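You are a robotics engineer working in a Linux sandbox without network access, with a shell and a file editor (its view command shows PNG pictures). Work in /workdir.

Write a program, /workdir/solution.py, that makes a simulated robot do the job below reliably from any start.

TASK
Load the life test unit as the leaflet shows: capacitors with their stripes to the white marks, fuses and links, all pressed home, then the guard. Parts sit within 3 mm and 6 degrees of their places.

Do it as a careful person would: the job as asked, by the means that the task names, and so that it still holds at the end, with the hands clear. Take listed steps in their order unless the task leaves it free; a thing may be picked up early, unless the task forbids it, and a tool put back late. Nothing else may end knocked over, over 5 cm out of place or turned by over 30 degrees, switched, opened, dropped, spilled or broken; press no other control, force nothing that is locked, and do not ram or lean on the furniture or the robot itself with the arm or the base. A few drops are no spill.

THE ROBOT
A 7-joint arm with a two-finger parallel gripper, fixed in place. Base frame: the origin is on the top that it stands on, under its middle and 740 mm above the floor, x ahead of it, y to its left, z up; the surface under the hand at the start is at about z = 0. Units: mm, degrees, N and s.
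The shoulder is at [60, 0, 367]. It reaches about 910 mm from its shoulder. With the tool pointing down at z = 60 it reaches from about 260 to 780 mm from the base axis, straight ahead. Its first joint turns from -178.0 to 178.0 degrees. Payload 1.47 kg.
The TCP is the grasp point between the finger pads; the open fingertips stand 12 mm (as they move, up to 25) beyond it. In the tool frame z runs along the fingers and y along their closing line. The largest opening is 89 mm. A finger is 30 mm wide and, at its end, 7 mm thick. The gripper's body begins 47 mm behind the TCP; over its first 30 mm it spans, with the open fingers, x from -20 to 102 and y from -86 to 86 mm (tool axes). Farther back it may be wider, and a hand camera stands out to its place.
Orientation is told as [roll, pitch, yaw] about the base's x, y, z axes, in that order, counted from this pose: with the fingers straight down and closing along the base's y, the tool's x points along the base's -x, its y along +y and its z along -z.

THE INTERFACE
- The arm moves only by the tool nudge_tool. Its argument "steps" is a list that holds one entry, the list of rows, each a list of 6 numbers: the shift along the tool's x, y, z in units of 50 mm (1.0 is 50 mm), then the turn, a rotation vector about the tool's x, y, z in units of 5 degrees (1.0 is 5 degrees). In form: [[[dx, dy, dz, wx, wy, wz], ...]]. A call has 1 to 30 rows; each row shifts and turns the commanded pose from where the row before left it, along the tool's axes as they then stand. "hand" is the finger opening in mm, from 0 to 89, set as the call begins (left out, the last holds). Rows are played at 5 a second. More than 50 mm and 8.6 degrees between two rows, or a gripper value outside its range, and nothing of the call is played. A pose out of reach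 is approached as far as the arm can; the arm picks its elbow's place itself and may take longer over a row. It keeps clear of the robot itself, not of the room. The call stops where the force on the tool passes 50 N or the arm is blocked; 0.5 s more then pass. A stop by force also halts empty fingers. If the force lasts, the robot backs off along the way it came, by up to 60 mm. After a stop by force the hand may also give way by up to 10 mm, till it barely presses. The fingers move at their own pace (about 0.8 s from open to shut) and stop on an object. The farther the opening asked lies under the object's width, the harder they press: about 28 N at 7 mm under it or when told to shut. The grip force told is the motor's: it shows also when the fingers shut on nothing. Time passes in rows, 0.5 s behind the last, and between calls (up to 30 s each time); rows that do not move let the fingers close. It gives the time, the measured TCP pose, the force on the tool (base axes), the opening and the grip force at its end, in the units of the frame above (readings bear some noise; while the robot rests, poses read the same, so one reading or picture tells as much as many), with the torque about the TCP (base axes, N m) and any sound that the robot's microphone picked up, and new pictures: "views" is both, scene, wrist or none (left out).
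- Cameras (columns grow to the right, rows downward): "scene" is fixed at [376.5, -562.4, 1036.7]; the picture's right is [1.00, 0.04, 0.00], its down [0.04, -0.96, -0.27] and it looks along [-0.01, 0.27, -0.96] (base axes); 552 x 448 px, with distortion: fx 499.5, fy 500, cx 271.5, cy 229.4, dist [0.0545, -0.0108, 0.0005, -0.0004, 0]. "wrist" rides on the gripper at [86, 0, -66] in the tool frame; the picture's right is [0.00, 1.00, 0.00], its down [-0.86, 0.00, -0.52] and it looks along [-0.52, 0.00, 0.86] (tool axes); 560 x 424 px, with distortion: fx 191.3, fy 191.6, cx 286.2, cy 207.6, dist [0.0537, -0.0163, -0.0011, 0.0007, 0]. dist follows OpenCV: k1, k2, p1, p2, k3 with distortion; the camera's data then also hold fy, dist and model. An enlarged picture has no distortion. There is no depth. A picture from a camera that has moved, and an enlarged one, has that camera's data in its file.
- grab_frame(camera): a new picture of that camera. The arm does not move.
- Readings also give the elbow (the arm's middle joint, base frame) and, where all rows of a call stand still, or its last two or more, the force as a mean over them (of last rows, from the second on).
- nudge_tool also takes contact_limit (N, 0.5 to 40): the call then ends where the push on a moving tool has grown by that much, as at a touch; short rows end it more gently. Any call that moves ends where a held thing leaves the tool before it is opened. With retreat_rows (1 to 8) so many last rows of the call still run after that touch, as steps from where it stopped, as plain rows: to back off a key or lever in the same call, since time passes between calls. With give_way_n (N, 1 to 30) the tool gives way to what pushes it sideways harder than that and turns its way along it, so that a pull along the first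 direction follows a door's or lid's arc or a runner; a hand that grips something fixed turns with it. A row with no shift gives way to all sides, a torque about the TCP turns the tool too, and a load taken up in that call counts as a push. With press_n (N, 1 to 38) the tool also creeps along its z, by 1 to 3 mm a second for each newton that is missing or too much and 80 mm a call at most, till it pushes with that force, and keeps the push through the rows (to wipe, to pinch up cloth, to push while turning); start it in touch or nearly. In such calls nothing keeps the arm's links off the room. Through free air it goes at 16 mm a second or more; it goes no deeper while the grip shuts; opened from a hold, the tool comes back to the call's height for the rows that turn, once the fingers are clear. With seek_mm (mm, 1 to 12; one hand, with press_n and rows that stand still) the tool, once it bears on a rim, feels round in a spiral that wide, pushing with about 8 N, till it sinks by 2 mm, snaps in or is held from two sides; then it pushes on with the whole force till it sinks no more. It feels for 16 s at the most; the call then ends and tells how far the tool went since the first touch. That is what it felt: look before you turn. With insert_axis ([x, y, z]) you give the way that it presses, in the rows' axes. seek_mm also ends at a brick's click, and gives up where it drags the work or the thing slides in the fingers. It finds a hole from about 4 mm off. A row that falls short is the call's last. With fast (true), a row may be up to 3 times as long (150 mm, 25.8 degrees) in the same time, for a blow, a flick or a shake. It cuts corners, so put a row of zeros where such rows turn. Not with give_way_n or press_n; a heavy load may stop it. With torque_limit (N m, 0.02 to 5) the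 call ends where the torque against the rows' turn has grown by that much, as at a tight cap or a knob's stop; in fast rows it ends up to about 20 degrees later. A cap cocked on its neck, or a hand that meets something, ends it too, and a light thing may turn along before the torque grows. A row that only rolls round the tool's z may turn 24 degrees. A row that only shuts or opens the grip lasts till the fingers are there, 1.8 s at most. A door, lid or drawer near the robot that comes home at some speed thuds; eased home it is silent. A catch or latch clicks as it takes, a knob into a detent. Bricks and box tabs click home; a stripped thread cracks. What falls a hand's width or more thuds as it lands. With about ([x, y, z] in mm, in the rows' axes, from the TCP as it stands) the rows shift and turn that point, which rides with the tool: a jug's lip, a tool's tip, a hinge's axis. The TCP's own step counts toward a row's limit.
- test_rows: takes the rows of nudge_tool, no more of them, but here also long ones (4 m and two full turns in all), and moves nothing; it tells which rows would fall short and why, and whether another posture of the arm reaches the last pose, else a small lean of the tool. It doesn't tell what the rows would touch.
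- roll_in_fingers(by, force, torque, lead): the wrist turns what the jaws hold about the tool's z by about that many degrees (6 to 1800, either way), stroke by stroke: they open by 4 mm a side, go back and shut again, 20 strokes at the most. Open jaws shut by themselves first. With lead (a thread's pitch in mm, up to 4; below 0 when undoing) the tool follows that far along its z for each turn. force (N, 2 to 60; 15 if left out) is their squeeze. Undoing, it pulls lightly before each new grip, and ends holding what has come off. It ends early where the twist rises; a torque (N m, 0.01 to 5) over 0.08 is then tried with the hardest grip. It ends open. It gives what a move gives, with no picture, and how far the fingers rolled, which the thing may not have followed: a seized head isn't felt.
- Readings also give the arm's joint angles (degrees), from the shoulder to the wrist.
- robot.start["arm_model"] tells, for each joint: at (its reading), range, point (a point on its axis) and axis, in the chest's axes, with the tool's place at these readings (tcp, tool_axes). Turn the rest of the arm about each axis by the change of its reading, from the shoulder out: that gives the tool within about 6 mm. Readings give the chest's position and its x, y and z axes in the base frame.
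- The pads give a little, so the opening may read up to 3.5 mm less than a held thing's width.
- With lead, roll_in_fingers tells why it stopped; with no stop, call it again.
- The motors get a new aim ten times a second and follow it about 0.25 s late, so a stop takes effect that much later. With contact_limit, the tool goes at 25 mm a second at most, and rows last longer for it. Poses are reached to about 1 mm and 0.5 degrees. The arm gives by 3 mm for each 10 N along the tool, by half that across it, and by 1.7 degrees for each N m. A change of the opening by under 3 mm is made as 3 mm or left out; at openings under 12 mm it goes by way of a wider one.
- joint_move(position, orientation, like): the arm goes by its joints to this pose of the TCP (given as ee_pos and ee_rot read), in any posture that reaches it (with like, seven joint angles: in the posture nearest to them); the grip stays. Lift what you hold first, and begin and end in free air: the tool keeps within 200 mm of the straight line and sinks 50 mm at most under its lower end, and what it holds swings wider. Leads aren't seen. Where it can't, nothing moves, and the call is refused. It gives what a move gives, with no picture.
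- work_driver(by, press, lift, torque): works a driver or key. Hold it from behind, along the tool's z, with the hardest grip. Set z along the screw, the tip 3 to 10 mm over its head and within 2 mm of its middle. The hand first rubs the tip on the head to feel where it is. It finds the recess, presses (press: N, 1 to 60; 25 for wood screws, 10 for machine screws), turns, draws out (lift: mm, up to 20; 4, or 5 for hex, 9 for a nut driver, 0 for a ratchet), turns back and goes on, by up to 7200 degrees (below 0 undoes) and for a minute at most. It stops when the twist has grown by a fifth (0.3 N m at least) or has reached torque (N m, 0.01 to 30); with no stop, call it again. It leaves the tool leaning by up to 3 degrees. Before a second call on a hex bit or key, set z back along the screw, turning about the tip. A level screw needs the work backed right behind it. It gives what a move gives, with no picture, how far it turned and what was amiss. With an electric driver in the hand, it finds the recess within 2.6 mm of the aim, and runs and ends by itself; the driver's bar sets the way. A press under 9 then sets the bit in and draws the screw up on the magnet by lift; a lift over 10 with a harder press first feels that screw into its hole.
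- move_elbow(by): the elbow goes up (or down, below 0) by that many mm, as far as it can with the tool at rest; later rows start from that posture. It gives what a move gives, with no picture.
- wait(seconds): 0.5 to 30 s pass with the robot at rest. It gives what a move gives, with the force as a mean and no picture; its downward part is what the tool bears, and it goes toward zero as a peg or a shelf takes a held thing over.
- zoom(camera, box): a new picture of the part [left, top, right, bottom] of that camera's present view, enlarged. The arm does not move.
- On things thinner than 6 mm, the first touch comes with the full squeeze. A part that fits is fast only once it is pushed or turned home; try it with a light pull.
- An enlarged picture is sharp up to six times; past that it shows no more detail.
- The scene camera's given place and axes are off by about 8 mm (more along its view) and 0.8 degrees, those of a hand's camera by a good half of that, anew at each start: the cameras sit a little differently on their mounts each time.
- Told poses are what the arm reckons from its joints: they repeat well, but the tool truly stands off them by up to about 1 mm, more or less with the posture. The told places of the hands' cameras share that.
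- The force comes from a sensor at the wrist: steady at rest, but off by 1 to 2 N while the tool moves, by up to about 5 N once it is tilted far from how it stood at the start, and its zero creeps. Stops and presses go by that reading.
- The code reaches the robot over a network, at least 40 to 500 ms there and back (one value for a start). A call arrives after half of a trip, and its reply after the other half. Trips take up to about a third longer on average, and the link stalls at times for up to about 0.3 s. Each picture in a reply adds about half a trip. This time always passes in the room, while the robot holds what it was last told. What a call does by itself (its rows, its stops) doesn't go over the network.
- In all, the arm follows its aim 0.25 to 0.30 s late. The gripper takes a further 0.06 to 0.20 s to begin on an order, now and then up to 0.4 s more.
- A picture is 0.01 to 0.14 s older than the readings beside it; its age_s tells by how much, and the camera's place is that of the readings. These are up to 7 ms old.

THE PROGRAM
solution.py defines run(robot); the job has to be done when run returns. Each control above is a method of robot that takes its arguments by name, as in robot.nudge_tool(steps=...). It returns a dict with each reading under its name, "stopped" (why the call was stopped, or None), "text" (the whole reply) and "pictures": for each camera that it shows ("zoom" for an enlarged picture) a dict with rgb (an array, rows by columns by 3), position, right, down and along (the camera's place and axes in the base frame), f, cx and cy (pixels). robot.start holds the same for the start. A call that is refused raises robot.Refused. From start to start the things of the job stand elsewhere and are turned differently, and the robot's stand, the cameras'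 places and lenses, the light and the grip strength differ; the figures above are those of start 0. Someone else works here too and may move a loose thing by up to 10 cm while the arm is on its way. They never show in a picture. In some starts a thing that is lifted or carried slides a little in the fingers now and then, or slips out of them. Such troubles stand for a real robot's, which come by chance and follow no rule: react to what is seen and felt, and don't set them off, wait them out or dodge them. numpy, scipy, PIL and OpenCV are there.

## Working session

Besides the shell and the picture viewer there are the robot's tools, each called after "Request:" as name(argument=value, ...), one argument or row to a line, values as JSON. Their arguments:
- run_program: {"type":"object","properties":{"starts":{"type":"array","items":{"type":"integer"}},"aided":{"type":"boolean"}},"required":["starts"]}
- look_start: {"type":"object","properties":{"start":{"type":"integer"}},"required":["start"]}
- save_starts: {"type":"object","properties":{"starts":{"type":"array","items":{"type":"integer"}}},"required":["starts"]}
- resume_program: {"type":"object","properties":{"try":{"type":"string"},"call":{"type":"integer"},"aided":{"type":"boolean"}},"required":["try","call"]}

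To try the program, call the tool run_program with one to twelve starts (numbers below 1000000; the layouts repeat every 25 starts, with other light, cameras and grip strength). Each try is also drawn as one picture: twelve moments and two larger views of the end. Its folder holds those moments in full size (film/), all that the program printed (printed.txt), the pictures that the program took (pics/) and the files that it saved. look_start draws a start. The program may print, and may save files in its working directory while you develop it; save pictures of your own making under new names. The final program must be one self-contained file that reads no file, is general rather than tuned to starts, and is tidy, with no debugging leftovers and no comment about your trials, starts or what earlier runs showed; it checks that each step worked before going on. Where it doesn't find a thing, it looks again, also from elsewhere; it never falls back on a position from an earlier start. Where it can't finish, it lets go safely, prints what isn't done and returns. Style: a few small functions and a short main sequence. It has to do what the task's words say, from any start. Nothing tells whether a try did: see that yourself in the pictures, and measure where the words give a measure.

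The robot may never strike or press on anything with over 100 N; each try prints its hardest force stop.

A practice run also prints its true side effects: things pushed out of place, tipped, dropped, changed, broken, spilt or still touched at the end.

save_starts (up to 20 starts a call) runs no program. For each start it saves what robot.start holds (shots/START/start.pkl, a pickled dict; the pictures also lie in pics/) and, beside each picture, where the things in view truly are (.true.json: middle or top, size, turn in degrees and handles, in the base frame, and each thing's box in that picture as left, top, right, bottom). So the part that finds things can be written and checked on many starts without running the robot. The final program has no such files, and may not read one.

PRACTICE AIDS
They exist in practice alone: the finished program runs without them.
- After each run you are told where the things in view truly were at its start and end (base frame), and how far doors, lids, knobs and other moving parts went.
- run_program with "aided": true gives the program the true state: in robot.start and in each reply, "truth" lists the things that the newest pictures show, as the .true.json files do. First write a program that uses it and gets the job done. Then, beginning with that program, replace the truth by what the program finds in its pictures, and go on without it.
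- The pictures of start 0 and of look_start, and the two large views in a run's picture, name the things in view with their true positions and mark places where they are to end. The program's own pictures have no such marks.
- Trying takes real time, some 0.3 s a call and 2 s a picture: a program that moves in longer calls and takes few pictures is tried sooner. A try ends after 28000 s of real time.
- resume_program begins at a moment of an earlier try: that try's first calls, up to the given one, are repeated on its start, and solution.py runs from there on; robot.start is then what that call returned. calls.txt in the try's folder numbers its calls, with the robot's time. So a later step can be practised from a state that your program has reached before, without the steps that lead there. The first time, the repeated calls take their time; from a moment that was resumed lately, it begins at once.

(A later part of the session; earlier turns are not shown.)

Request:
run_program(
  starts=[1,2,7,14,15,19,20,22,23,24,29,41],
  aided=true,
)

```text
start 1: the program ran to its end; ended at 2181 s after 1362 calls; force stops 0; side effects: none; picture: runs/032_start1/film.png
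truly, at the start (base frame, mm): life test unit middle [494.0, 86.0, 30.0], turned -90.0 degrees; clear guard middle [733.0, 180.0, 48.0], turned 0.0 degrees; blue test capacitor middle [243.0, -24.0, 27.0], turned -58.0 degrees; brown test capacitor middle [203.0, 242.0, 25.0], turned -6.0 degrees; blue test capacitor middle [287.0, 246.0, 27.0], turned -1.0 degrees; brown test capacitor middle [177.0, 122.0, 25.0], turned 170.0 degrees; blue test capacitor middle [287.0, 125.0, 27.0], turned -110.0 degrees; brown test capacitor middle [293.0, -22.0, 25.0], turned -76.0 degrees; yellow plug-in fuse middle [682.0, -47.0, 17.0], turned 122.0 degrees; red plug-in fuse middle [800.0, 24.0, 17.0], turned 120.0 degrees; orange plug-in fuse middle [584.0, 256.0, 17.0], turned 14.0 degrees; white link plug middle [598.0, 221.0, 18.0], turned -179.0 degrees; white link plug middle [784.0, -78.0, 12.0], turned -72.0 degrees
truly, at the end (base frame, mm): life test unit middle [494.0, 86.0, 30.0], turned -90.0 degrees; clear guard middle [525.0, 86.0, 72.0], turned 90.0 degrees; blue test capacitor middle [500.0, 86.0, 53.0], turned -90.0 degrees; brown test capacitor middle [500.0, 144.0, 49.0], turned -90.0 degrees; blue test capacitor middle [550.0, 28.0, 53.0], turned -90.0 degrees; brown test capacitor middle [500.0, 28.0, 49.0], turned -90.0 degrees; blue test capacitor middle [550.0, 144.0, 53.0], turned -90.0 degrees; brown test capacitor middle [550.0, 86.0, 49.0], turned -90.0 degrees; yellow plug-in fuse middle [446.0, 144.0, 47.0], turned 90.0 degrees; red plug-in fuse middle [446.0, 86.0, 47.0], turned -90.0 degrees; orange plug-in fuse middle [446.0, 28.0, 47.0], turned 90.0 degrees; white link plug middle [412.0, 115.0, 47.0], turned 90.0 degrees; white link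 plug middle [412.0, 57.0, 47.0], turned 90.0 degrees; life test kit board middle [490.0, 95.0, 13.0], turned 0.0 degrees; leaflet middle [411.0, 415.0, 133.0], turned 8.0 degrees; black banana plug middle [875.0, 202.0, 6.0], turned 0.0 degrees
The unit is loaded and its guard is on.

start 2: the program ran to its end; ended at 2717 s after 1701 calls; force stops 0; side effects: none; picture: runs/032_start2/film.png
truly, at the start (base frame, mm): life test unit middle [393.0, -300.0, 30.0], turned -45.0 degrees; clear guard middle [646.0, -391.0, 48.0], turned -45.0 degrees; blue test capacitor middle [129.0, -171.0, 27.0], turned -65.0 degrees; brown test capacitor middle [373.0, -112.0, 25.0], turned -57.0 degrees; blue test capacitor middle [331.0, -154.0, 27.0], turned 36.0 degrees; brown test capacitor middle [371.0, -49.0, 25.0], turned -103.0 degrees; blue test capacitor middle [259.0, 23.0, 27.0], turned -161.0 degrees; brown test capacitor middle [310.0, -20.0, 25.0], turned 8.0 degrees; yellow plug-in fuse middle [261.0, -371.0, 11.0], turned 45.0 degrees; red plug-in fuse middle [537.0, -480.0, 17.0], turned -83.0 degrees; orange plug-in fuse middle [331.0, -445.0, 16.0], turned -39.0 degrees; white link plug middle [481.0, -202.0, 18.0], turned 152.0 degrees; white link plug middle [439.0, -520.0, 18.0], turned -131.0 degrees; leaflet middle [665.0, -51.0, 133.0], turned -55.0 degrees; life test kit board middle [414.0, -279.0, 13.0], turned -45.0 degrees; red banana plug middle [217.0, 69.0, 6.0], turned -45.0 degrees
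truly, at the end (base frame, mm): life test unit middle [393.0, -301.0, 30.0], turned -45.0 degrees; clear guard middle [414.0, -278.0, 72.0], turned -45.0 degrees; blue test capacitor middle [391.0, -220.0, 53.0], turned -45.0 degrees; brown test capacitor middle [432.0, -261.0, 49.0], turned -45.0 degrees; blue test capacitor middle [397.0, -296.0, 53.0], turned -45.0 degrees; brown test capacitor middle [438.0, -337.0, 49.0], turned -45.0 degrees; blue test capacitor middle [473.0, -302.0, 53.0], turned -45.0 degrees; brown test capacitor middle [356.0, -256.0, 49.0], turned -45.0 degrees; yellow plug-in fuse middle [318.0, -294.0, 47.0], turned 135.0 degrees; red plug-in fuse middle [359.0, -335.0, 47.0], turned 135.0 degrees; orange plug-in fuse middle [400.0, -376.0, 47.0], turned 135.0 degrees; white link plug middle [355.0, -379.0, 47.0], turned 135.0 degrees; white link plug middle [314.0, -338.0, 47.0], turned 135.0 degrees; life test kit board middle [414.0, -279.0, 13.0], turned -45.0 degrees; leaflet middle [665.0, -51.0, 133.0], turned -55.0 degrees
The unit is loaded and its guard is on.

start 7: the program ran to its end; ended at 1940 s after 1207 calls; force stops 0; side effects: none; picture: runs/032_start7/film.png
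truly, at the start (base frame, mm): life test unit middle [537.0, -242.0, 30.0], turned -91.0 degrees; clear guard middle [370.0, -17.0, 48.0], turned 90.0 degrees; blue test capacitor middle [510.0, -593.0, 27.0], turned 26.0 degrees; brown test capacitor middle [317.0, -372.0, 25.0], turned 103.0 degrees; blue test capacitor middle [355.0, -624.0, 21.0], turned -74.0 degrees; brown test capacitor middle [323.0, -475.0, 24.0], turned 2.0 degrees; blue test capacitor middle [588.0, -508.0, 27.0], turned -5.0 degrees; brown test capacitor middle [344.0, -444.0, 25.0], turned -47.0 degrees; yellow plug-in fuse middle [298.0, -170.0, 17.0], turned 9.0 degrees; red plug-in fuse middle [327.0, -222.0, 17.0], turned -46.0 degrees; orange plug-in fuse middle [346.0, -160.0, 17.0], turned -45.0 degrees; white link plug middle [387.0, -343.0, 18.0], turned 21.0 degrees; white link plug middle [599.0, 46.0, 18.0], turned 41.0 degrees; leaflet middle [130.0, -349.0, 133.0], turned 80.0 degrees; life test kit board middle [455.0, -260.0, 13.0], turned 90.0 degrees
truly, at the end (base frame, mm): life test unit middle [538.0, -241.0, 30.0], turned -91.0 degrees; clear guard middle [570.0, -242.0, 71.0], turned 89.0 degrees; blue test capacitor middle [596.0, -184.0, 51.0], turned -91.0 degrees; brown test capacitor middle [543.0, -299.0, 50.0], turned -91.0 degrees; blue test capacitor middle [593.0, -300.0, 53.0], turned -91.0 degrees; brown test capacitor middle [546.0, -183.0, 48.0], turned -91.0 degrees; blue test capacitor middle [545.0, -241.0, 53.0], turned -91.0 degrees; brown test capacitor middle [595.0, -242.0, 48.0], turned -91.0 degrees; yellow plug-in fuse middle [492.0, -182.0, 47.0], turned 89.0 degrees; red plug-in fuse middle [491.0, -240.0, 48.0], turned 89.0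 degrees; orange plug-in fuse middle [489.0, -298.0, 49.0], turned 89.0 degrees; white link plug middle [457.0, -211.0, 48.0], turned 89.0 degrees; white link plug middle [456.0, -268.0, 49.0], turned 89.0 degrees; life test kit board middle [455.0, -260.0, 13.0], turned 90.0 degrees
The unit is loaded and its guard is on.

start 14: the program ran to its end; ended at 2137 s after 1139 calls; force stops 0; side effects: none; picture: runs/032_start14/film.png
truly, at the start (base frame, mm): life test unit middle [513.0, 96.0, 30.0], turned 84.0 degrees; clear guard middle [733.0, 180.0, 48.0], turned 0.0 degrees; blue test capacitor middle [189.0, 118.0, 27.0], turned 90.0 degrees; brown test capacitor middle [314.0, 210.0, 25.0], turned -95.0 degrees; blue test capacitor middle [231.0, 250.0, 27.0], turned 76.0 degrees; brown test capacitor middle [270.0, 188.0, 24.0], turned -55.0 degrees; blue test capacitor middle [284.0, 137.0, 27.0], turned 178.0 degrees; brown test capacitor middle [236.0, -3.0, 25.0], turned 71.0 degrees; yellow plug-in fuse middle [792.0, 101.0, 17.0], turned 26.0 degrees; red plug-in fuse middle [682.0, 91.0, 17.0], turned 86.0 degrees; orange plug-in fuse middle [548.0, -79.0, 10.0], turned -90.0 degrees; white link plug middle [589.0, 265.0, 12.0], turned -90.0 degrees; white link plug middle [743.0, -55.0, 18.0], turned -135.0 degrees; life test kit board middle [490.0, 95.0, 13.0], turned 0.0 degrees
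truly, at the end (base frame, mm): life test unit middle [513.0, 96.0, 30.0], turned 84.0 degrees; clear guard middle [482.0, 99.0, 72.0], turned -96.0 degrees; blue test capacitor middle [507.0, 97.0, 53.0], turned 84.0 degrees; brown test capacitor middle [458.0, 102.0, 49.0], turned 84.0 degrees; blue test capacitor middle [452.0, 44.0, 53.0], turned 84.0 degrees; brown test capacitor middle [501.0, 39.0, 49.0], turned 84.0 degrees; blue test capacitor middle [463.0, 159.0, 53.0], turned 84.0 degrees; brown test capacitor middle [513.0, 154.0, 49.0], turned 84.0 degrees; yellow plug-in fuse middle [555.0, 34.0, 47.0], turned -96.0 degrees; red plug-in fuse middle [561.0, 91.0, 47.0], turned 84.0 degrees; orange plug-in fuse middle [567.0, 149.0, 47.0], turned 84.0 degrees; white link plug middle [598.0, 117.0, 47.0], turned -96.0 degrees; white link plug middle [592.0, 59.0, 47.0], turned -96.0 degrees; life test kit board middle [490.0, 95.0, 13.0], turned 0.0 degrees; leaflet middle [484.0, 411.0, 133.0], turned -1.0 degrees
The unit is loaded and its guard is on.

start 15: the program ran to its end; ended at 1887 s after 1236 calls; force stops 1, the hardest at 50 N; side effects: none; picture: runs/032_start15/film.png
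truly, at the start (base frame, mm): life test unit middle [479.0, 26.0, 30.0], turned -99.0 degrees; clear guard middle [733.0, 180.0, 48.0], turned 0.0 degrees; blue test capacitor middle [157.0, -2.0, 27.0], turned -26.0 degrees; brown test capacitor middle [322.0, 210.0, 25.0], turned -144.0 degrees; blue test capacitor middle [569.0, 237.0, 27.0], turned -4.0 degrees; brown test capacitor middle [306.0, 6.0, 25.0], turned 97.0 degrees; blue test capacitor middle [218.0, 116.0, 27.0], turned -48.0 degrees; brown test capacitor middle [217.0, 227.0, 25.0], turned -135.0 degrees; yellow plug-in fuse middle [803.0, 37.0, 17.0], turned -96.0 degrees; red plug-in fuse middle [698.0, -46.0, 17.0], turned -95.0 degrees; orange plug-in fuse middle [508.0, 178.0, 17.0], turned -2.0 degrees; white link plug middle [470.0, 208.0, 18.0], turned 148.0 degrees; white link plug middle [744.0, -83.0, 10.0], turned -143.0 degrees; life test kit board middle [490.0, 95.0, 13.0], turned 0.0 degrees; leaflet middle [488.0, 439.0, 133.0], turned -2.0 degrees
truly, at the end (base frame, mm): life test unit middle [479.0, 26.0, 30.0], turned -99.0 degrees; clear guard middle [509.0, 21.0, 72.0], turned -99.0 degrees; blue test capacitor middle [485.0, 25.0, 53.0], turned -99.0 degrees; brown test capacitor middle [535.0, 17.0, 49.0], turned -99.0 degrees; blue test capacitor middle [544.0, 74.0, 53.0], turned -99.0 degrees; brown test capacitor middle [476.0, -32.0, 49.0], turned -99.0 degrees; blue test capacitor middle [525.0, -40.0, 53.0], turned -99.0 degrees; brown test capacitor middle [495.0, 82.0, 49.0], turned -99.0 degrees; yellow plug-in fuse middle [441.0, 91.0, 47.0], turned 81.0 degrees; red plug-in fuse middle [432.0, 34.0, 47.0], turned -99.0 degrees; orange plug-in fuse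 middle [423.0, -23.0, 47.0], turned 81.0 degrees; white link plug middle [394.0, 11.0, 47.0], turned 81.0 degrees; white link plug middle [403.0, 68.0, 47.0], turned 81.0 degrees; life test kit board middle [490.0, 95.0, 13.0], turned 0.0 degrees; leaflet middle [488.0, 439.0, 133.0], turned -2.0 degrees
The unit is loaded and its guard is on.

start 19: the program ran to its end; ended at 3601 s after 2286 calls; force stops 0; side effects: none; picture: runs/032_start19/film.png
truly, at the start (base frame, mm): life test unit middle [476.0, -287.0, 30.0], turned -175.0 degrees; clear guard middle [370.0, -17.0, 48.0], turned 90.0 degrees; blue test capacitor middle [534.0, -523.0, 27.0], turned -48.0 degrees; brown test capacitor middle [298.0, -452.0, 24.0], turned -110.0 degrees; blue test capacitor middle [308.0, -599.0, 27.0], turned -125.0 degrees; brown test capacitor middle [556.0, -448.0, 25.0], turned 9.0 degrees; blue test capacitor middle [483.0, -521.0, 27.0], turned 83.0 degrees; brown test capacitor middle [598.0, -491.0, 24.0], turned 79.0 degrees; yellow plug-in fuse middle [598.0, 16.0, 17.0], turned 53.0 degrees; red plug-in fuse middle [272.0, -9.0, 5.0], turned 82.0 degrees; orange plug-in fuse middle [617.0, -111.0, 17.0], turned -32.0 degrees; white link plug middle [458.0, 4.0, 18.0], turned 115.0 degrees; white link plug middle [575.0, -81.0, 18.0], turned -96.0 degrees; life test kit board middle [455.0, -260.0, 13.0], turned 90.0 degrees; black banana plug middle [348.0, 125.0, 6.0], turned 90.0 degrees
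truly, at the end (base frame, mm): life test unit middle [476.0, -287.0, 30.0], turned -175.0 degrees; clear guard middle [370.0, -17.0, 48.0], turned 90.0 degrees; blue test capacitor middle [423.0, -348.0, 53.0], turned -175.0 degrees; brown test capacitor middle [481.0, -343.0, 49.0], turned -175.0 degrees; blue test capacitor middle [476.0, -293.0, 53.0], turned -175.0 degrees; brown test capacitor middle [534.0, -288.0, 49.0], turned -175.0 degrees; blue test capacitor middle [538.0, -338.0, 53.0], turned -175.0 degrees; brown test capacitor middle [419.0, -298.0, 49.0], turned -175.0 degrees; yellow plug-in fuse middle [529.0, -234.0, 47.0], turned 5.0 degrees; red plug-in fuse middle [471.0, -239.0, 47.0], turned 5.0 degrees; orange plug-in fuse middle [329.0, -461.0, 17.0], turned 180.0 degrees; white link plug middle [458.0, 4.0, 18.0], turned 115.0 degrees; white link plug middle [575.0, -82.0, 18.0], turned -96.0 degrees; life test kit board middle [455.0, -260.0, 13.0], turned 90.0 degrees; red banana plug middle [348.0, -645.0, 6.0], turned 90.0 degrees; red banana plug middle [348.0, -685.0, 6.0], turned 90.0 degrees
CAP time

start 20: the program ran to its end; ended at 1886 s after 1112 calls; force stops 1, the hardest at 50 N; side effects: none; picture: runs/032_start20/film.png
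truly, at the start (base frame, mm): life test unit middle [393.0, -300.0, 30.0], turned -45.0 degrees; clear guard middle [646.0, -391.0, 48.0], turned -45.0 degrees; blue test capacitor middle [268.0, -146.0, 27.0], turned -107.0 degrees; brown test capacitor middle [360.0, -147.0, 24.0], turned -66.0 degrees; blue test capacitor middle [482.0, -187.0, 27.0], turned -140.0 degrees; brown test capacitor middle [372.0, -74.0, 25.0], turned -16.0 degrees; blue test capacitor middle [191.0, -52.0, 27.0], turned -132.0 degrees; brown test capacitor middle [285.0, 23.0, 25.0], turned 99.0 degrees; yellow plug-in fuse middle [465.0, -541.0, 17.0], turned 135.0 degrees; red plug-in fuse middle [635.0, -486.0, 17.0], turned -24.0 degrees; orange plug-in fuse middle [574.0, -517.0, 17.0], turned -81.0 degrees; white link plug middle [536.0, -260.0, 18.0], turned -12.0 degrees; white link plug middle [379.0, -484.0, 11.0], turned -36.0 degrees; life test kit board middle [414.0, -279.0, 13.0], turned -45.0 degrees
truly, at the end (base frame, mm): life test unit middle [393.0, -301.0, 30.0], turned -45.0 degrees; clear guard middle [648.0, -388.0, 48.0], turned -47.0 degrees; blue test capacitor middle [473.0, -302.0, 53.0], turned -45.0 degrees; brown test capacitor middle [438.0, -337.0, 49.0], turned -45.0 degrees; blue test capacitor middle [391.0, -220.0, 53.0], turned -45.0 degrees; brown test capacitor middle [433.0, -261.0, 49.0], turned -45.0 degrees; blue test capacitor middle [397.0, -296.0, 53.0], turned -45.0 degrees; brown test capacitor middle [356.0, -255.0, 49.0], turned -45.0 degrees; yellow plug-in fuse middle [318.0, -294.0, 47.0], turned 135.0 degrees; red plug-in fuse middle [635.0, -486.0, 17.0], turned -24.0 degrees; orange plug-in fuse middle [521.0, -201.0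, 17.0], turned -135.0 degrees; white link plug middle [537.0, -260.0, 18.0], turned -12.0 degrees; white link plug middle [378.0, -484.0, 11.0], turned -37.0 degrees; black banana plug middle [762.0, -476.0, 6.0], turned -45.0 degrees; black banana plug middle [790.0, -504.0, 6.0], turned -45.0 degrees; life test kit board middle [414.0, -279.0, 13.0], turned -45.0 degrees
CAP setbacks

start 22: the program ran to its end; ended at 2302 s after 1333 calls; force stops 0; side effects: none; picture: runs/032_start22/film.png
truly, at the start (base frame, mm): life test unit middle [393.0, -300.0, 30.0], turned -45.0 degrees; clear guard middle [646.0, -391.0, 48.0], turned -45.0 degrees; blue test capacitor middle [328.0, -22.0, 27.0], turned 75.0 degrees; brown test capacitor middle [540.0, -210.0, 25.0], turned -16.0 degrees; blue test capacitor middle [243.0, 83.0, 15.0], turned 138.0 degrees; brown test capacitor middle [352.0, -75.0, 25.0], turned 87.0 degrees; blue test capacitor middle [134.0, -192.0, 27.0], turned 176.0 degrees; brown test capacitor middle [265.0, 14.0, 25.0], turned 109.0 degrees; yellow plug-in fuse middle [287.0, -397.0, 11.0], turned 46.0 degrees; red plug-in fuse middle [364.0, -467.0, 10.0], turned -40.0 degrees; orange plug-in fuse middle [544.0, -586.0, 17.0], turned 12.0 degrees; white link plug middle [476.0, -498.0, 18.0], turned -41.0 degrees; white link plug middle [575.0, -518.0, 18.0], turned 20.0 degrees; life test kit board middle [414.0, -279.0, 13.0], turned -45.0 degrees
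truly, at the end (base frame, mm): life test unit middle [393.0, -301.0, 30.0], turned -45.0 degrees; clear guard middle [414.0, -279.0, 72.0], turned -45.0 degrees; blue test capacitor middle [391.0, -220.0, 53.0], turned -45.0 degrees; brown test capacitor middle [438.0, -337.0, 49.0], turned -45.0 degrees; blue test capacitor middle [397.0, -297.0, 53.0], turned -45.0 degrees; brown test capacitor middle [432.0, -261.0, 49.0], turned -45.0 degrees; blue test capacitor middle [473.0, -302.0, 53.0], turned -45.0 degrees; brown test capacitor middle [356.0, -256.0, 49.0], turned -45.0 degrees; yellow plug-in fuse middle [318.0, -294.0, 47.0], turned 135.0 degrees; red plug-in fuse middle [359.0, -335.0, 47.0], turned 135.0 degrees; orange plug-in fuse middle [400.0, -376.0, 47.0], turned 135.0 degrees; white link plug middle [314.0, -338.0, 47.0], turned 135.0 degrees; white link plug middle [355.0, -379.0, 47.0], turned 135.0 degrees; life test kit board middle [414.0, -279.0, 13.0], turned -45.0 degrees; leaflet middle [627.0, -18.0, 133.0], turned -50.0 degrees
The unit is loaded and its guard is on.

start 23: the program ran to its end; ended at 1561 s after 1096 calls; force stops 1, the hardest at 50 N; side effects: none; picture: runs/032_start23/film.png
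truly, at the start (base frame, mm): life test unit middle [393.0, -300.0, 30.0], turned -45.0 degrees; clear guard middle [646.0, -391.0, 48.0], turned -45.0 degrees; blue test capacitor middle [298.0, -12.0, 27.0], turned 5.0 degrees; brown test capacitor middle [477.0, -136.0, 25.0], turned -50.0 degrees; blue test capacitor middle [258.0, -214.0, 27.0], turned -44.0 degrees; brown test capacitor middle [252.0, -154.0, 24.0], turned -59.0 degrees; blue test capacitor middle [174.0, -46.0, 27.0], turned -177.0 degrees; brown test capacitor middle [205.0, -225.0, 25.0], turned 8.0 degrees; yellow plug-in fuse middle [562.0, -463.0, 29.0], turned -45.0 degrees; red plug-in fuse middle [454.0, -524.0, 17.0], turned -118.0 degrees; orange plug-in fuse middle [559.0, -288.0, 17.0], turned -136.0 degrees; white link plug middle [355.0, -452.0, 18.0], turned 156.0 degrees; white link plug middle [430.0, -490.0, 18.0], turned 95.0 degrees; leaflet middle [700.0, -91.0, 133.0], turned -30.0 degrees; life test kit board middle [414.0, -279.0, 13.0], turned -45.0 degrees; red banana plug middle [217.0, 69.0, 6.0], turned -45.0 degrees
truly, at the end (base frame, mm): life test unit middle [393.0, -301.0, 30.0], turned -45.0 degrees; clear guard middle [414.0, -278.0, 72.0], turned -45.0 degrees; blue test capacitor middle [473.0, -302.0, 53.0], turned -45.0 degrees; brown test capacitor middle [438.0, -337.0, 49.0], turned -45.0 degrees; blue test capacitor middle [391.0, -220.0, 53.0], turned -45.0 degrees; brown test capacitor middle [356.0, -255.0, 49.0], turned -45.0 degrees; blue test capacitor middle [397.0, -296.0, 53.0], turned -45.0 degrees; brown test capacitor middle [432.0, -261.0, 49.0], turned -45.0 degrees; yellow plug-in fuse middle [318.0, -294.0, 47.0], turned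 135.0 degrees; red plug-in fuse middle [359.0, -335.0, 47.0], turned -45.0 degrees; orange plug-in fuse middle [400.0, -375.0, 47.0], turned 135.0 degrees; white link plug middle [355.0, -379.0, 47.0], turned 135.0 degrees; white link plug middle [314.0, -338.0, 47.0], turned 135.0 degrees; life test kit board middle [414.0, -279.0, 13.0], turned -45.0 degrees; leaflet middle [700.0, -91.0, 133.0], turned -30.0 degrees
The unit is loaded and its guard is on.

start 24: the program ran to its end; ended at 1844 s after 1246 calls; force stops 0; side effects: none; picture: runs/032_start24/film.png
truly, at the start (base frame, mm): life test unit middle [393.0, -300.0, 30.0], turned -45.0 degrees; clear guard middle [646.0, -391.0, 48.0], turned -45.0 degrees; blue test capacitor middle [368.0, -13.0, 27.0], turned 58.0 degrees; brown test capacitor middle [175.0, 26.0, 19.0], turned 141.0 degrees; blue test capacitor middle [159.0, -46.0, 27.0], turned -122.0 degrees; brown test capacitor middle [174.0, -131.0, 25.0], turned 150.0 degrees; blue test capacitor middle [194.0, -217.0, 27.0], turned 71.0 degrees; brown test capacitor middle [113.0, -172.0, 25.0], turned -165.0 degrees; yellow plug-in fuse middle [513.0, -595.0, 17.0], turned 140.0 degrees; red plug-in fuse middle [489.0, -527.0, 17.0], turned 104.0 degrees; orange plug-in fuse middle [525.0, -477.0, 17.0], turned 86.0 degrees; white link plug middle [500.0, -184.0, 18.0], turned -35.0 degrees; white link plug middle [564.0, -245.0, 18.0], turned 51.0 degrees; red test lead middle [312.0, 192.0, 3.0]; leaflet middle [718.0, -121.0, 133.0], turned -39.0 degrees; red banana plug middle [217.0, 69.0, 6.0], turned -45.0 degrees
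truly, at the end (base frame, mm): life test unit middle [393.0, -301.0, 30.0], turned -45.0 degrees; clear guard middle [415.0, -278.0, 72.0], turned -45.0 degrees; blue test capacitor middle [391.0, -220.0, 53.0], turned -45.0 degrees; brown test capacitor middle [438.0, -337.0, 49.0], turned -45.0 degrees; blue test capacitor middle [473.0, -302.0, 53.0], turned -45.0 degrees; brown test capacitor middle [356.0, -255.0, 49.0], turned -45.0 degrees; blue test capacitor middle [397.0, -296.0, 53.0], turned -45.0 degrees; brown test capacitor middle [432.0, -261.0, 49.0], turned -45.0 degrees; yellow plug-in fuse middle [318.0, -294.0, 47.0], turned 135.0 degrees; red plug-in fuse middle [359.0, -335.0, 47.0], turned -45.0 degrees; orange plug-in fuse middle [400.0, -376.0, 47.0], turned 135.0 degrees; white link plug middle [314.0, -338.0, 47.0], turned 135.0 degrees; white link plug middle [355.0, -379.0, 47.0], turned 135.0 degrees; life test kit board middle [414.0, -279.0, 13.0], turned -45.0 degrees; leaflet middle [718.0, -121.0, 133.0], turned -39.0 degrees
The unit is loaded and its guard is on.

start 29: the program ran to its end; ended at 1773 s after 1196 calls; force stops 2, the hardest at 50 N; side effects: none; picture: runs/032_start29/film.png
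truly, at the start (base frame, mm): life test unit middle [490.0, 65.0, 30.0], turned 0.0 degrees; clear guard middle [733.0, 180.0, 48.0], turned 0.0 degrees; blue test capacitor middle [245.0, 124.0, 27.0], turned 62.0 degrees; brown test capacitor middle [307.0, 275.0, 13.0], turned 82.0 degrees; blue test capacitor middle [329.0, 39.0, 27.0], turned -65.0 degrees; brown test capacitor middle [242.0, 200.0, 25.0], turned -65.0 degrees; blue test capacitor middle [298.0, -35.0, 27.0], turned -4.0 degrees; brown test capacitor middle [179.0, -7.0, 25.0], turned -45.0 degrees; yellow plug-in fuse middle [767.0, 40.0, 17.0], turned 171.0 degrees; red plug-in fuse middle [729.0, 274.0, 9.0], turned -32.0 degrees; orange plug-in fuse middle [775.0, -63.0, 17.0], turned 177.0 degrees; white link plug middle [540.0, -84.0, 10.0], turned -149.0 degrees; white link plug middle [713.0, -78.0, 12.0], turned 86.0 degrees; life test kit board middle [490.0, 95.0, 13.0], turned 0.0 degrees
truly, at the end (base frame, mm): life test unit middle [490.0, 65.0, 30.0], turned 0.0 degrees; clear guard middle [490.0, 96.0, 72.0], turned 0.0 degrees; blue test capacitor middle [548.0, 121.0, 53.0], turned 0.0 degrees; brown test capacitor middle [548.0, 71.0, 49.0], turned 0.0 degrees; blue test capacitor middle [490.0, 71.0, 53.0], turned 0.0 degrees; brown test capacitor middle [432.0, 71.0, 49.0], turned 0.0 degrees; blue test capacitor middle [432.0, 121.0, 53.0], turned 0.0 degrees; brown test capacitor middle [490.0, 121.0, 49.0], turned 0.0 degrees; yellow plug-in fuse middle [432.0, 17.0, 47.0], turned -180.0 degrees; red plug-in fuse middle [490.0, 17.0, 47.0], turned -180.0 degrees; orange plug-in fuse middle [548.0, 17.0, 47.0], turned -180.0 degrees; white link plug middle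 [461.0, -17.0, 47.0], turned -180.0 degrees; white link plug middle [519.0, -17.0, 47.0], turned -180.0 degrees; life test kit board middle [490.0, 95.0, 13.0], turned 0.0 degrees; leaflet middle [514.0, 412.0, 133.0], turned 5.0 degrees
The unit is loaded and its guard is on.

start 41: the program ran to its end; ended at 1668 s after 1107 calls; force stops 0; side effects: none; picture: runs/032_start41/film.png
truly, at the start (base frame, mm): life test unit middle [529.0, 7.0, 28.0], turned 179.0 degrees; clear guard middle [287.0, -180.0, 48.0], turned -179.0 degrees; blue test capacitor middle [765.0, -195.0, 27.0], turned -154.0 degrees; brown test capacitor middle [856.0, -184.0, 24.0], turned -16.0 degrees; blue test capacitor middle [498.0, -220.0, 27.0], turned -101.0 degrees; brown test capacitor middle [829.0, 8.0, 25.0], turned 31.0 degrees; blue test capacitor middle [836.0, -116.0, 27.0], turned -30.0 degrees; brown test capacitor middle [687.0, -110.0, 25.0], turned -78.0 degrees; yellow plug-in fuse middle [220.0, -45.0, 17.0], turned 10.0 degrees; red plug-in fuse middle [268.0, 39.0, 17.0], turned 10.0 degrees; orange plug-in fuse middle [428.0, -199.0, 17.0], turned 48.0 degrees; white link plug middle [334.0, 91.0, 6.0], turned -15.0 degrees; white link plug middle [317.0, -39.0, 18.0], turned -87.0 degrees; leaflet middle [517.0, -439.0, 133.0], turned -173.0 degrees; black test lead middle [105.0, -356.0, 3.0]
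truly, at the end (base frame, mm): life test unit middle [529.0, 7.0, 28.0], turned 179.0 degrees; clear guard middle [528.0, -23.0, 71.0], turned 179.0 degrees; blue test capacitor middle [529.0, 2.0, 51.0], turned 179.0 degrees; brown test capacitor middle [471.0, 3.0, 47.0], turned 179.0 degrees; blue test capacitor middle [586.0, -50.0, 53.0], turned 179.0 degrees; brown test capacitor middle [528.0, -48.0, 49.0], turned 179.0 degrees; blue test capacitor middle [470.0, -47.0, 53.0], turned 179.0 degrees; brown test capacitor middle [587.0, 0.0, 47.0], turned 179.0 degrees; yellow plug-in fuse middle [588.0, 54.0, 44.0], turned -1.0 degrees; red plug-in fuse middle [531.0, 56.0, 44.0], turned 179.0 degrees; orange plug-in fuse middle [472.0, 57.0, 44.0], turned -1.0 degrees; white link plug middle [560.0, 89.0, 43.0], turned -1.0 degrees; white link plug middle [502.0, 91.0, 43.0], turned -1.0 degrees; life test kit board middle [510.0, -95.0, 13.0], turned 180.0 degrees; leaflet middle [517.0, -439.0, 133.0], turned -173.0 degrees
The unit is loaded and its guard is on.
```

```bash
cd /workdir; for s in 1 2 7 14 15 19 20 22 23 24 29 41; do echo "== $s"; grep -E "SETBACK|thud" runs/032_start$s/log.txt | cut -c1-150; done
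```

```text
== 1
t290 c174 cpu61  SETBACK the part has slipped out
t551 c335 cpu97  SETBACK the brown capacitor does not go in
== 2
t295 c179 cpu61  SOUND ['heard: thud']
t295 c179 cpu61  SETBACK the arm was stopped on its way: the held thing left the tool; the commanded pose is now the measured one
t833 c510 cpu162  SETBACK the fingers did not get down to the part
t1101 c674 cpu229  SETBACK the fingers did not get down to the part
t1821 c1113 cpu336  SETBACK the arm was stopped on its way: the held thing left the tool; the commanded pose is now the measured one
t1942 c1193 cpu349  SETBACK the part has slipped out
== 7
t1149 c696 cpu134  SETBACK the arm was stopped on its way: the held thing left the tool; the commanded pose is now the measured one
t1378 c849 cpu160  SETBACK the arm was stopped on its way: the held thing left the tool; the commanded pose is now the measured one
t1737 c1089 cpu177  SETBACK the link does not go in
== 14
== 15
t626 c408 cpu90  SETBACK the brown capacitor does not go in
t1299 c847 cpu154  SETBACK the part in the fingers can't be made out
== 19
t1419 c871 cpu161  SOUND ['heard: thud']
t1419 c871 cpu161  SETBACK the arm was stopped on its way: the held thing left the tool; the commanded pose is now the measured one
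t2099 c1350 cpu186  SETBACK the orange fuse does not go in
t2239 c1428 cpu203  SETBACK the orange fuse does not go in
t2352 c1491 cpu215  SETBACK the orange fuse does not go in
t2511 c1587 cpu231  SETBACK the orange fuse does not go in
t3027 c1949 cpu249  SETBACK the orange fuse does not go in
t3034 c1952 cpu249  SOUND ['heard: thud']
t3440 c2209 cpu271  SETBACK the orange fuse does not go in
t3563 c2273 cpu287  SETBACK the orange fuse does not go in
== 20
t1140 c725 cpu143  SETBACK the goal of the move is not in free air
t1225 c769 cpu162  SETBACK the goal of the move is not in free air
t1309 c813 cpu180  SETBACK the goal of the move is not in free air
t1396 c858 cpu201  SETBACK the goal of the move is not in free air
t1478 c902 cpu220  SETBACK the goal of the move is not in free air
t1566 c946 cpu239  SETBACK the goal of the move is not in free air
t1701 c1017 cpu272  SETBACK the goal of the move is not in free air
t1783 c1061 cpu287  SETBACK the goal of the move is not in free air
t1864 c1105 cpu304  SETBACK the goal of the move is not in free air
== 22
t929 c536 cpu114  SETBACK the fingers did not get down to the part
t1327 c765 cpu148  SETBACK the grip is not on the part
t1760 c1031 cpu176  SETBACK the orange fuse does not go in
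t2087 c1214 cpu200  SETBACK the part in the fingers can't be made out
== 23
t1188 c824 cpu140  SETBACK the fingers did not get down to the part
== 24
t644 c428 cpu84  SETBACK the hand met something
t1376 c920 cpu157  SETBACK the fingers did not get down to the part
t1421 c952 cpu164  SETBACK the fingers did not get down to the part
t1474 c990 cpu173  SETBACK the fingers did not get down to the part
== 29
t471 c316 cpu78  SETBACK no blue capacitor is there
t817 c548 cpu118  SETBACK joint_move was refused: it found no way there; nothing moved
== 41
t1377 c910 cpu167  SETBACK too few landmarks are in sight
```

```bash
cd /workdir; for s in 1 2 7 14 15 19 20 22 23 24 29 41; do echo "$s $(stat -c %y runs/032_start$s/start.pkl | cut -c12-19) $(stat -c %y runs/032_start$s/log.txt | cut -c12-19) $(tail -1 runs/032_start$s/log.txt | cut -c1-60)"; done
```

```text
1 05:03:19 06:10:34 t2181 c1362 cpu236  END wall 4035.00
2 05:03:04 06:18:25 t2717 c1701 cpu427  END wall 4520.46
7 05:03:17 05:45:15 t1940 c1207 cpu192  END wall 2517.95
14 05:03:05 05:57:48 t2137 c1139 cpu167  END wall 3282.70
15 05:03:19 05:45:00 t1887 c1236 cpu206  END wall 2500.47
19 05:03:33 08:29:04 t3601 c2286 cpu289  END wall 12331.02
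20 05:03:36 05:45:31 t1886 c1112 cpu304  END wall 2515.40
22 05:03:19 06:18:36 t2301 c1333 cpu216  END wall 4516.93
23 05:03:04 05:53:59 t1561 c1096 cpu168  END wall 3054.39
24 05:03:35 06:02:12 t1844 c1246 cpu199  END wall 3517.35
29 05:03:35 05:53:39 t1773 c1196 cpu199  END wall 3003.96
41 05:03:05 06:00:37 t1668 c1107 cpu192  END wall 3452.13
```

```bash
cd /workdir; awk '/===== 7/{p=1} p' runs/032_start20/log.txt | cut -c1-220 | head -40
```

```text
t1115 c714 cpu134  ===== 7 call 714
t1115 c714 cpu143  MOVE socket7 guard [ 645.41 -390.81   72.57] False True 6.51 22.50 22.50 0.38 [ 162.9 -182.4   72.6    0.     0.   -45. ] 13 23
t1129 c718 cpu143 [086] hover guard at [ 645.3 -391.3   72.6] z[ 0.01 -0.01  1.  ] sup 0.92 col 0.96 mar 0 0.50 0.46 | err [-0.9 -0.1  0.1] tilt 0 yaw -45/135
t1133 c720 cpu143  down False [0.28 0.18 0.42] [1.7, 0.9, -0.1] 
t1135 c721 cpu143  grip 13.90 13 27.90 [1.0, 1.0, 1.7]
t1140 c725 cpu143 [087] held guard at [ 645.6 -391.5  116.4] z[-0. -0.  1.] sup 0.89 col 0.97 mar 0 [-0.3 -0.1 -0.6 -0.2  0.1 -0.1] | err [-1.4 -0.4 -0.1] tilt 0 yaw -45/135
t1140 c725 cpu143  PRINT Setback: the goal of the move is not in free air
t1140 c725 cpu143  SETBACK the goal of the move is not in free air
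t1156 c729 cpu143  sink [-0.78  0.72  0.  ] True [1.4, 1.4, 0.0]
t1163 c734 cpu144  find_unit 0.55 0.74 0.00
t1197 c758 cpu152 [088] measure guard at [ 645.8 -389.    71. ] z[ 0.05  0.05 -1.  ] sup [0.96 1.  ] col [0.99 0.99] mar 53 | err [-1.5 -0.2 47.5] tilt 0 yaw -45/135
t1197 c758 cpu152  stock []
t1197 c758 cpu161  MOVE socket7 guard [ 645.8  -388.99   72.57] False True 6.64 22.50 22.50 -0.38 [ 163.6 -183.3   72.6    0.     0.   -45.1] 13 23
t1214 c762 cpu162 [089] hover guard at [ 645.3 -389.9   72.6] z[ 0.03 -0.03  1.  ] sup 1.0 col 0.7 mar 0 1.08 2.26 | err [-1.5  0.7  0.1] tilt 0 yaw -45/135
t1219 c764 cpu162  down False [ 0.25  0.12 -0.08] [1.7, 0.6, 0.1] 
t1220 c765 cpu162  grip 13.90 13 27.70 [1.1, 0.9, 1.9]
t1225 c769 cpu162 [090] held guard at [ 646.2 -388.8  117.9] z[-0. -0.  1.] sup 0.82 col 0.54 mar 0 [ 0.  -0.6  1.3 -0.1  0.1 -0.2] | err [-0.7  0.2  1.4] tilt 0 yaw -45/135
t1225 c769 cpu162  PRINT Setback: the goal of the move is not in free air
t1225 c769 cpu162  SETBACK the goal of the move is not in free air
t1242 c773 cpu162  sink [-0.2  0.8 -0.1] True [1.9, 0.8, -1.3]
t1249 c778 cpu163  find_unit 0.56 1.71 0.00
t1282 c802 cpu171 [091] measure guard at [ 646.3 -388.1   71.7] z[-0.04 -0.02 -1.  ] sup [0.9 1. ] col [0.96 0.99] mar 20 | err [ 0.2  0.3 48.1] tilt 0 yaw -45/-46
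t1282 c802 cpu171  stock []
t1282 c802 cpu180  MOVE socket7 guard [ 646.27 -388.1    72.57] False True 7.82 22.50 22.50 -0.38 [ 162.6 -182.6   72.6    0.     0.   135. ] 13 23
t1297 c806 cpu180 [092] hover guard at [ 646.8 -388.3   72.6] z[ 0.03 -0.03  1.  ] sup 1.0 col 0.72 mar 0 0.53 2.39 | err [-1.   0.4  0.1] tilt 0 yaw -45/-46
t1302 c808 cpu180  down False [-0.34  0.79  0.12] [1.5, 0.6, 0.1] 
t1303 c809 cpu180  grip 13.90 13 28.10 [1.8, 0.4, 0.0]
t1309 c813 cpu180 [093] held guard at [ 647.2 -389.2  118.3] z[ 0.   -0.01  1.  ] sup 0.9 col 0.56 mar 0 [ 0.2  0.5  0.7  0.2  0.3 -0.1] | err [ 0.1 -1.   0.8] tilt 0 yaw -46/-46
t1309 c813 cpu180  PRINT Setback: the goal of the move is not in free air
t1309 c813 cpu180  SETBACK the goal of the move is not in free air
t1326 c818 cpu180  sink [0.1 0.  0.3] True [1.9, 0.5, -1.4]
t1333 c823 cpu181  find_unit 0.57 1.00 0.00
t1370 c847 cpu191 [094] measure guard at [ 647.1 -387.5   71.4] z[ 0.01  0.01 -1.  ] sup [0.98 1.  ] col [0.97 0.99] mar 65 | err [-1.2 -0.7 47.9] tilt 0 yaw -46/134
t1370 c847 cpu191  stock []
t1370 c847 cpu201  MOVE socket7 guard [ 647.1  -387.46   72.57] False True 8.03 22.50 22.50 0.38 [ 162.9 -182.5   72.6    0.     0.   -45. ] 13 23
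t1385 c851 cpu201 [095] hover guard at [ 647.2 -388.2   72.6] z[-0. -0.  1.] sup 0.9 col 0.98 mar 0 0.76 0.08 | err [-0.7 -1.2  0.1] tilt 0 yaw -46/134
t1390 c853 cpu201  down False [ 0.17 -0.12  0.92] [1.5, 0.5, 0.5] 
t1391 c854 cpu201  grip 13.90 13 27.60 [1.6, 1.1, 0.3]
t1396 c858 cpu201 [096] held guard at [ 646.9 -387.7  116.2] z[-0. -0.  1.] sup 0.91 col 0.98 mar 0 [-0.3  0.  -0.6 -0.2  0.1  0. ] | err [-1.  -0.6 -0.3] tilt 0 yaw -46/134
t1396 c858 cpu201  PRINT Setback: the goal of the move is not in free air
```

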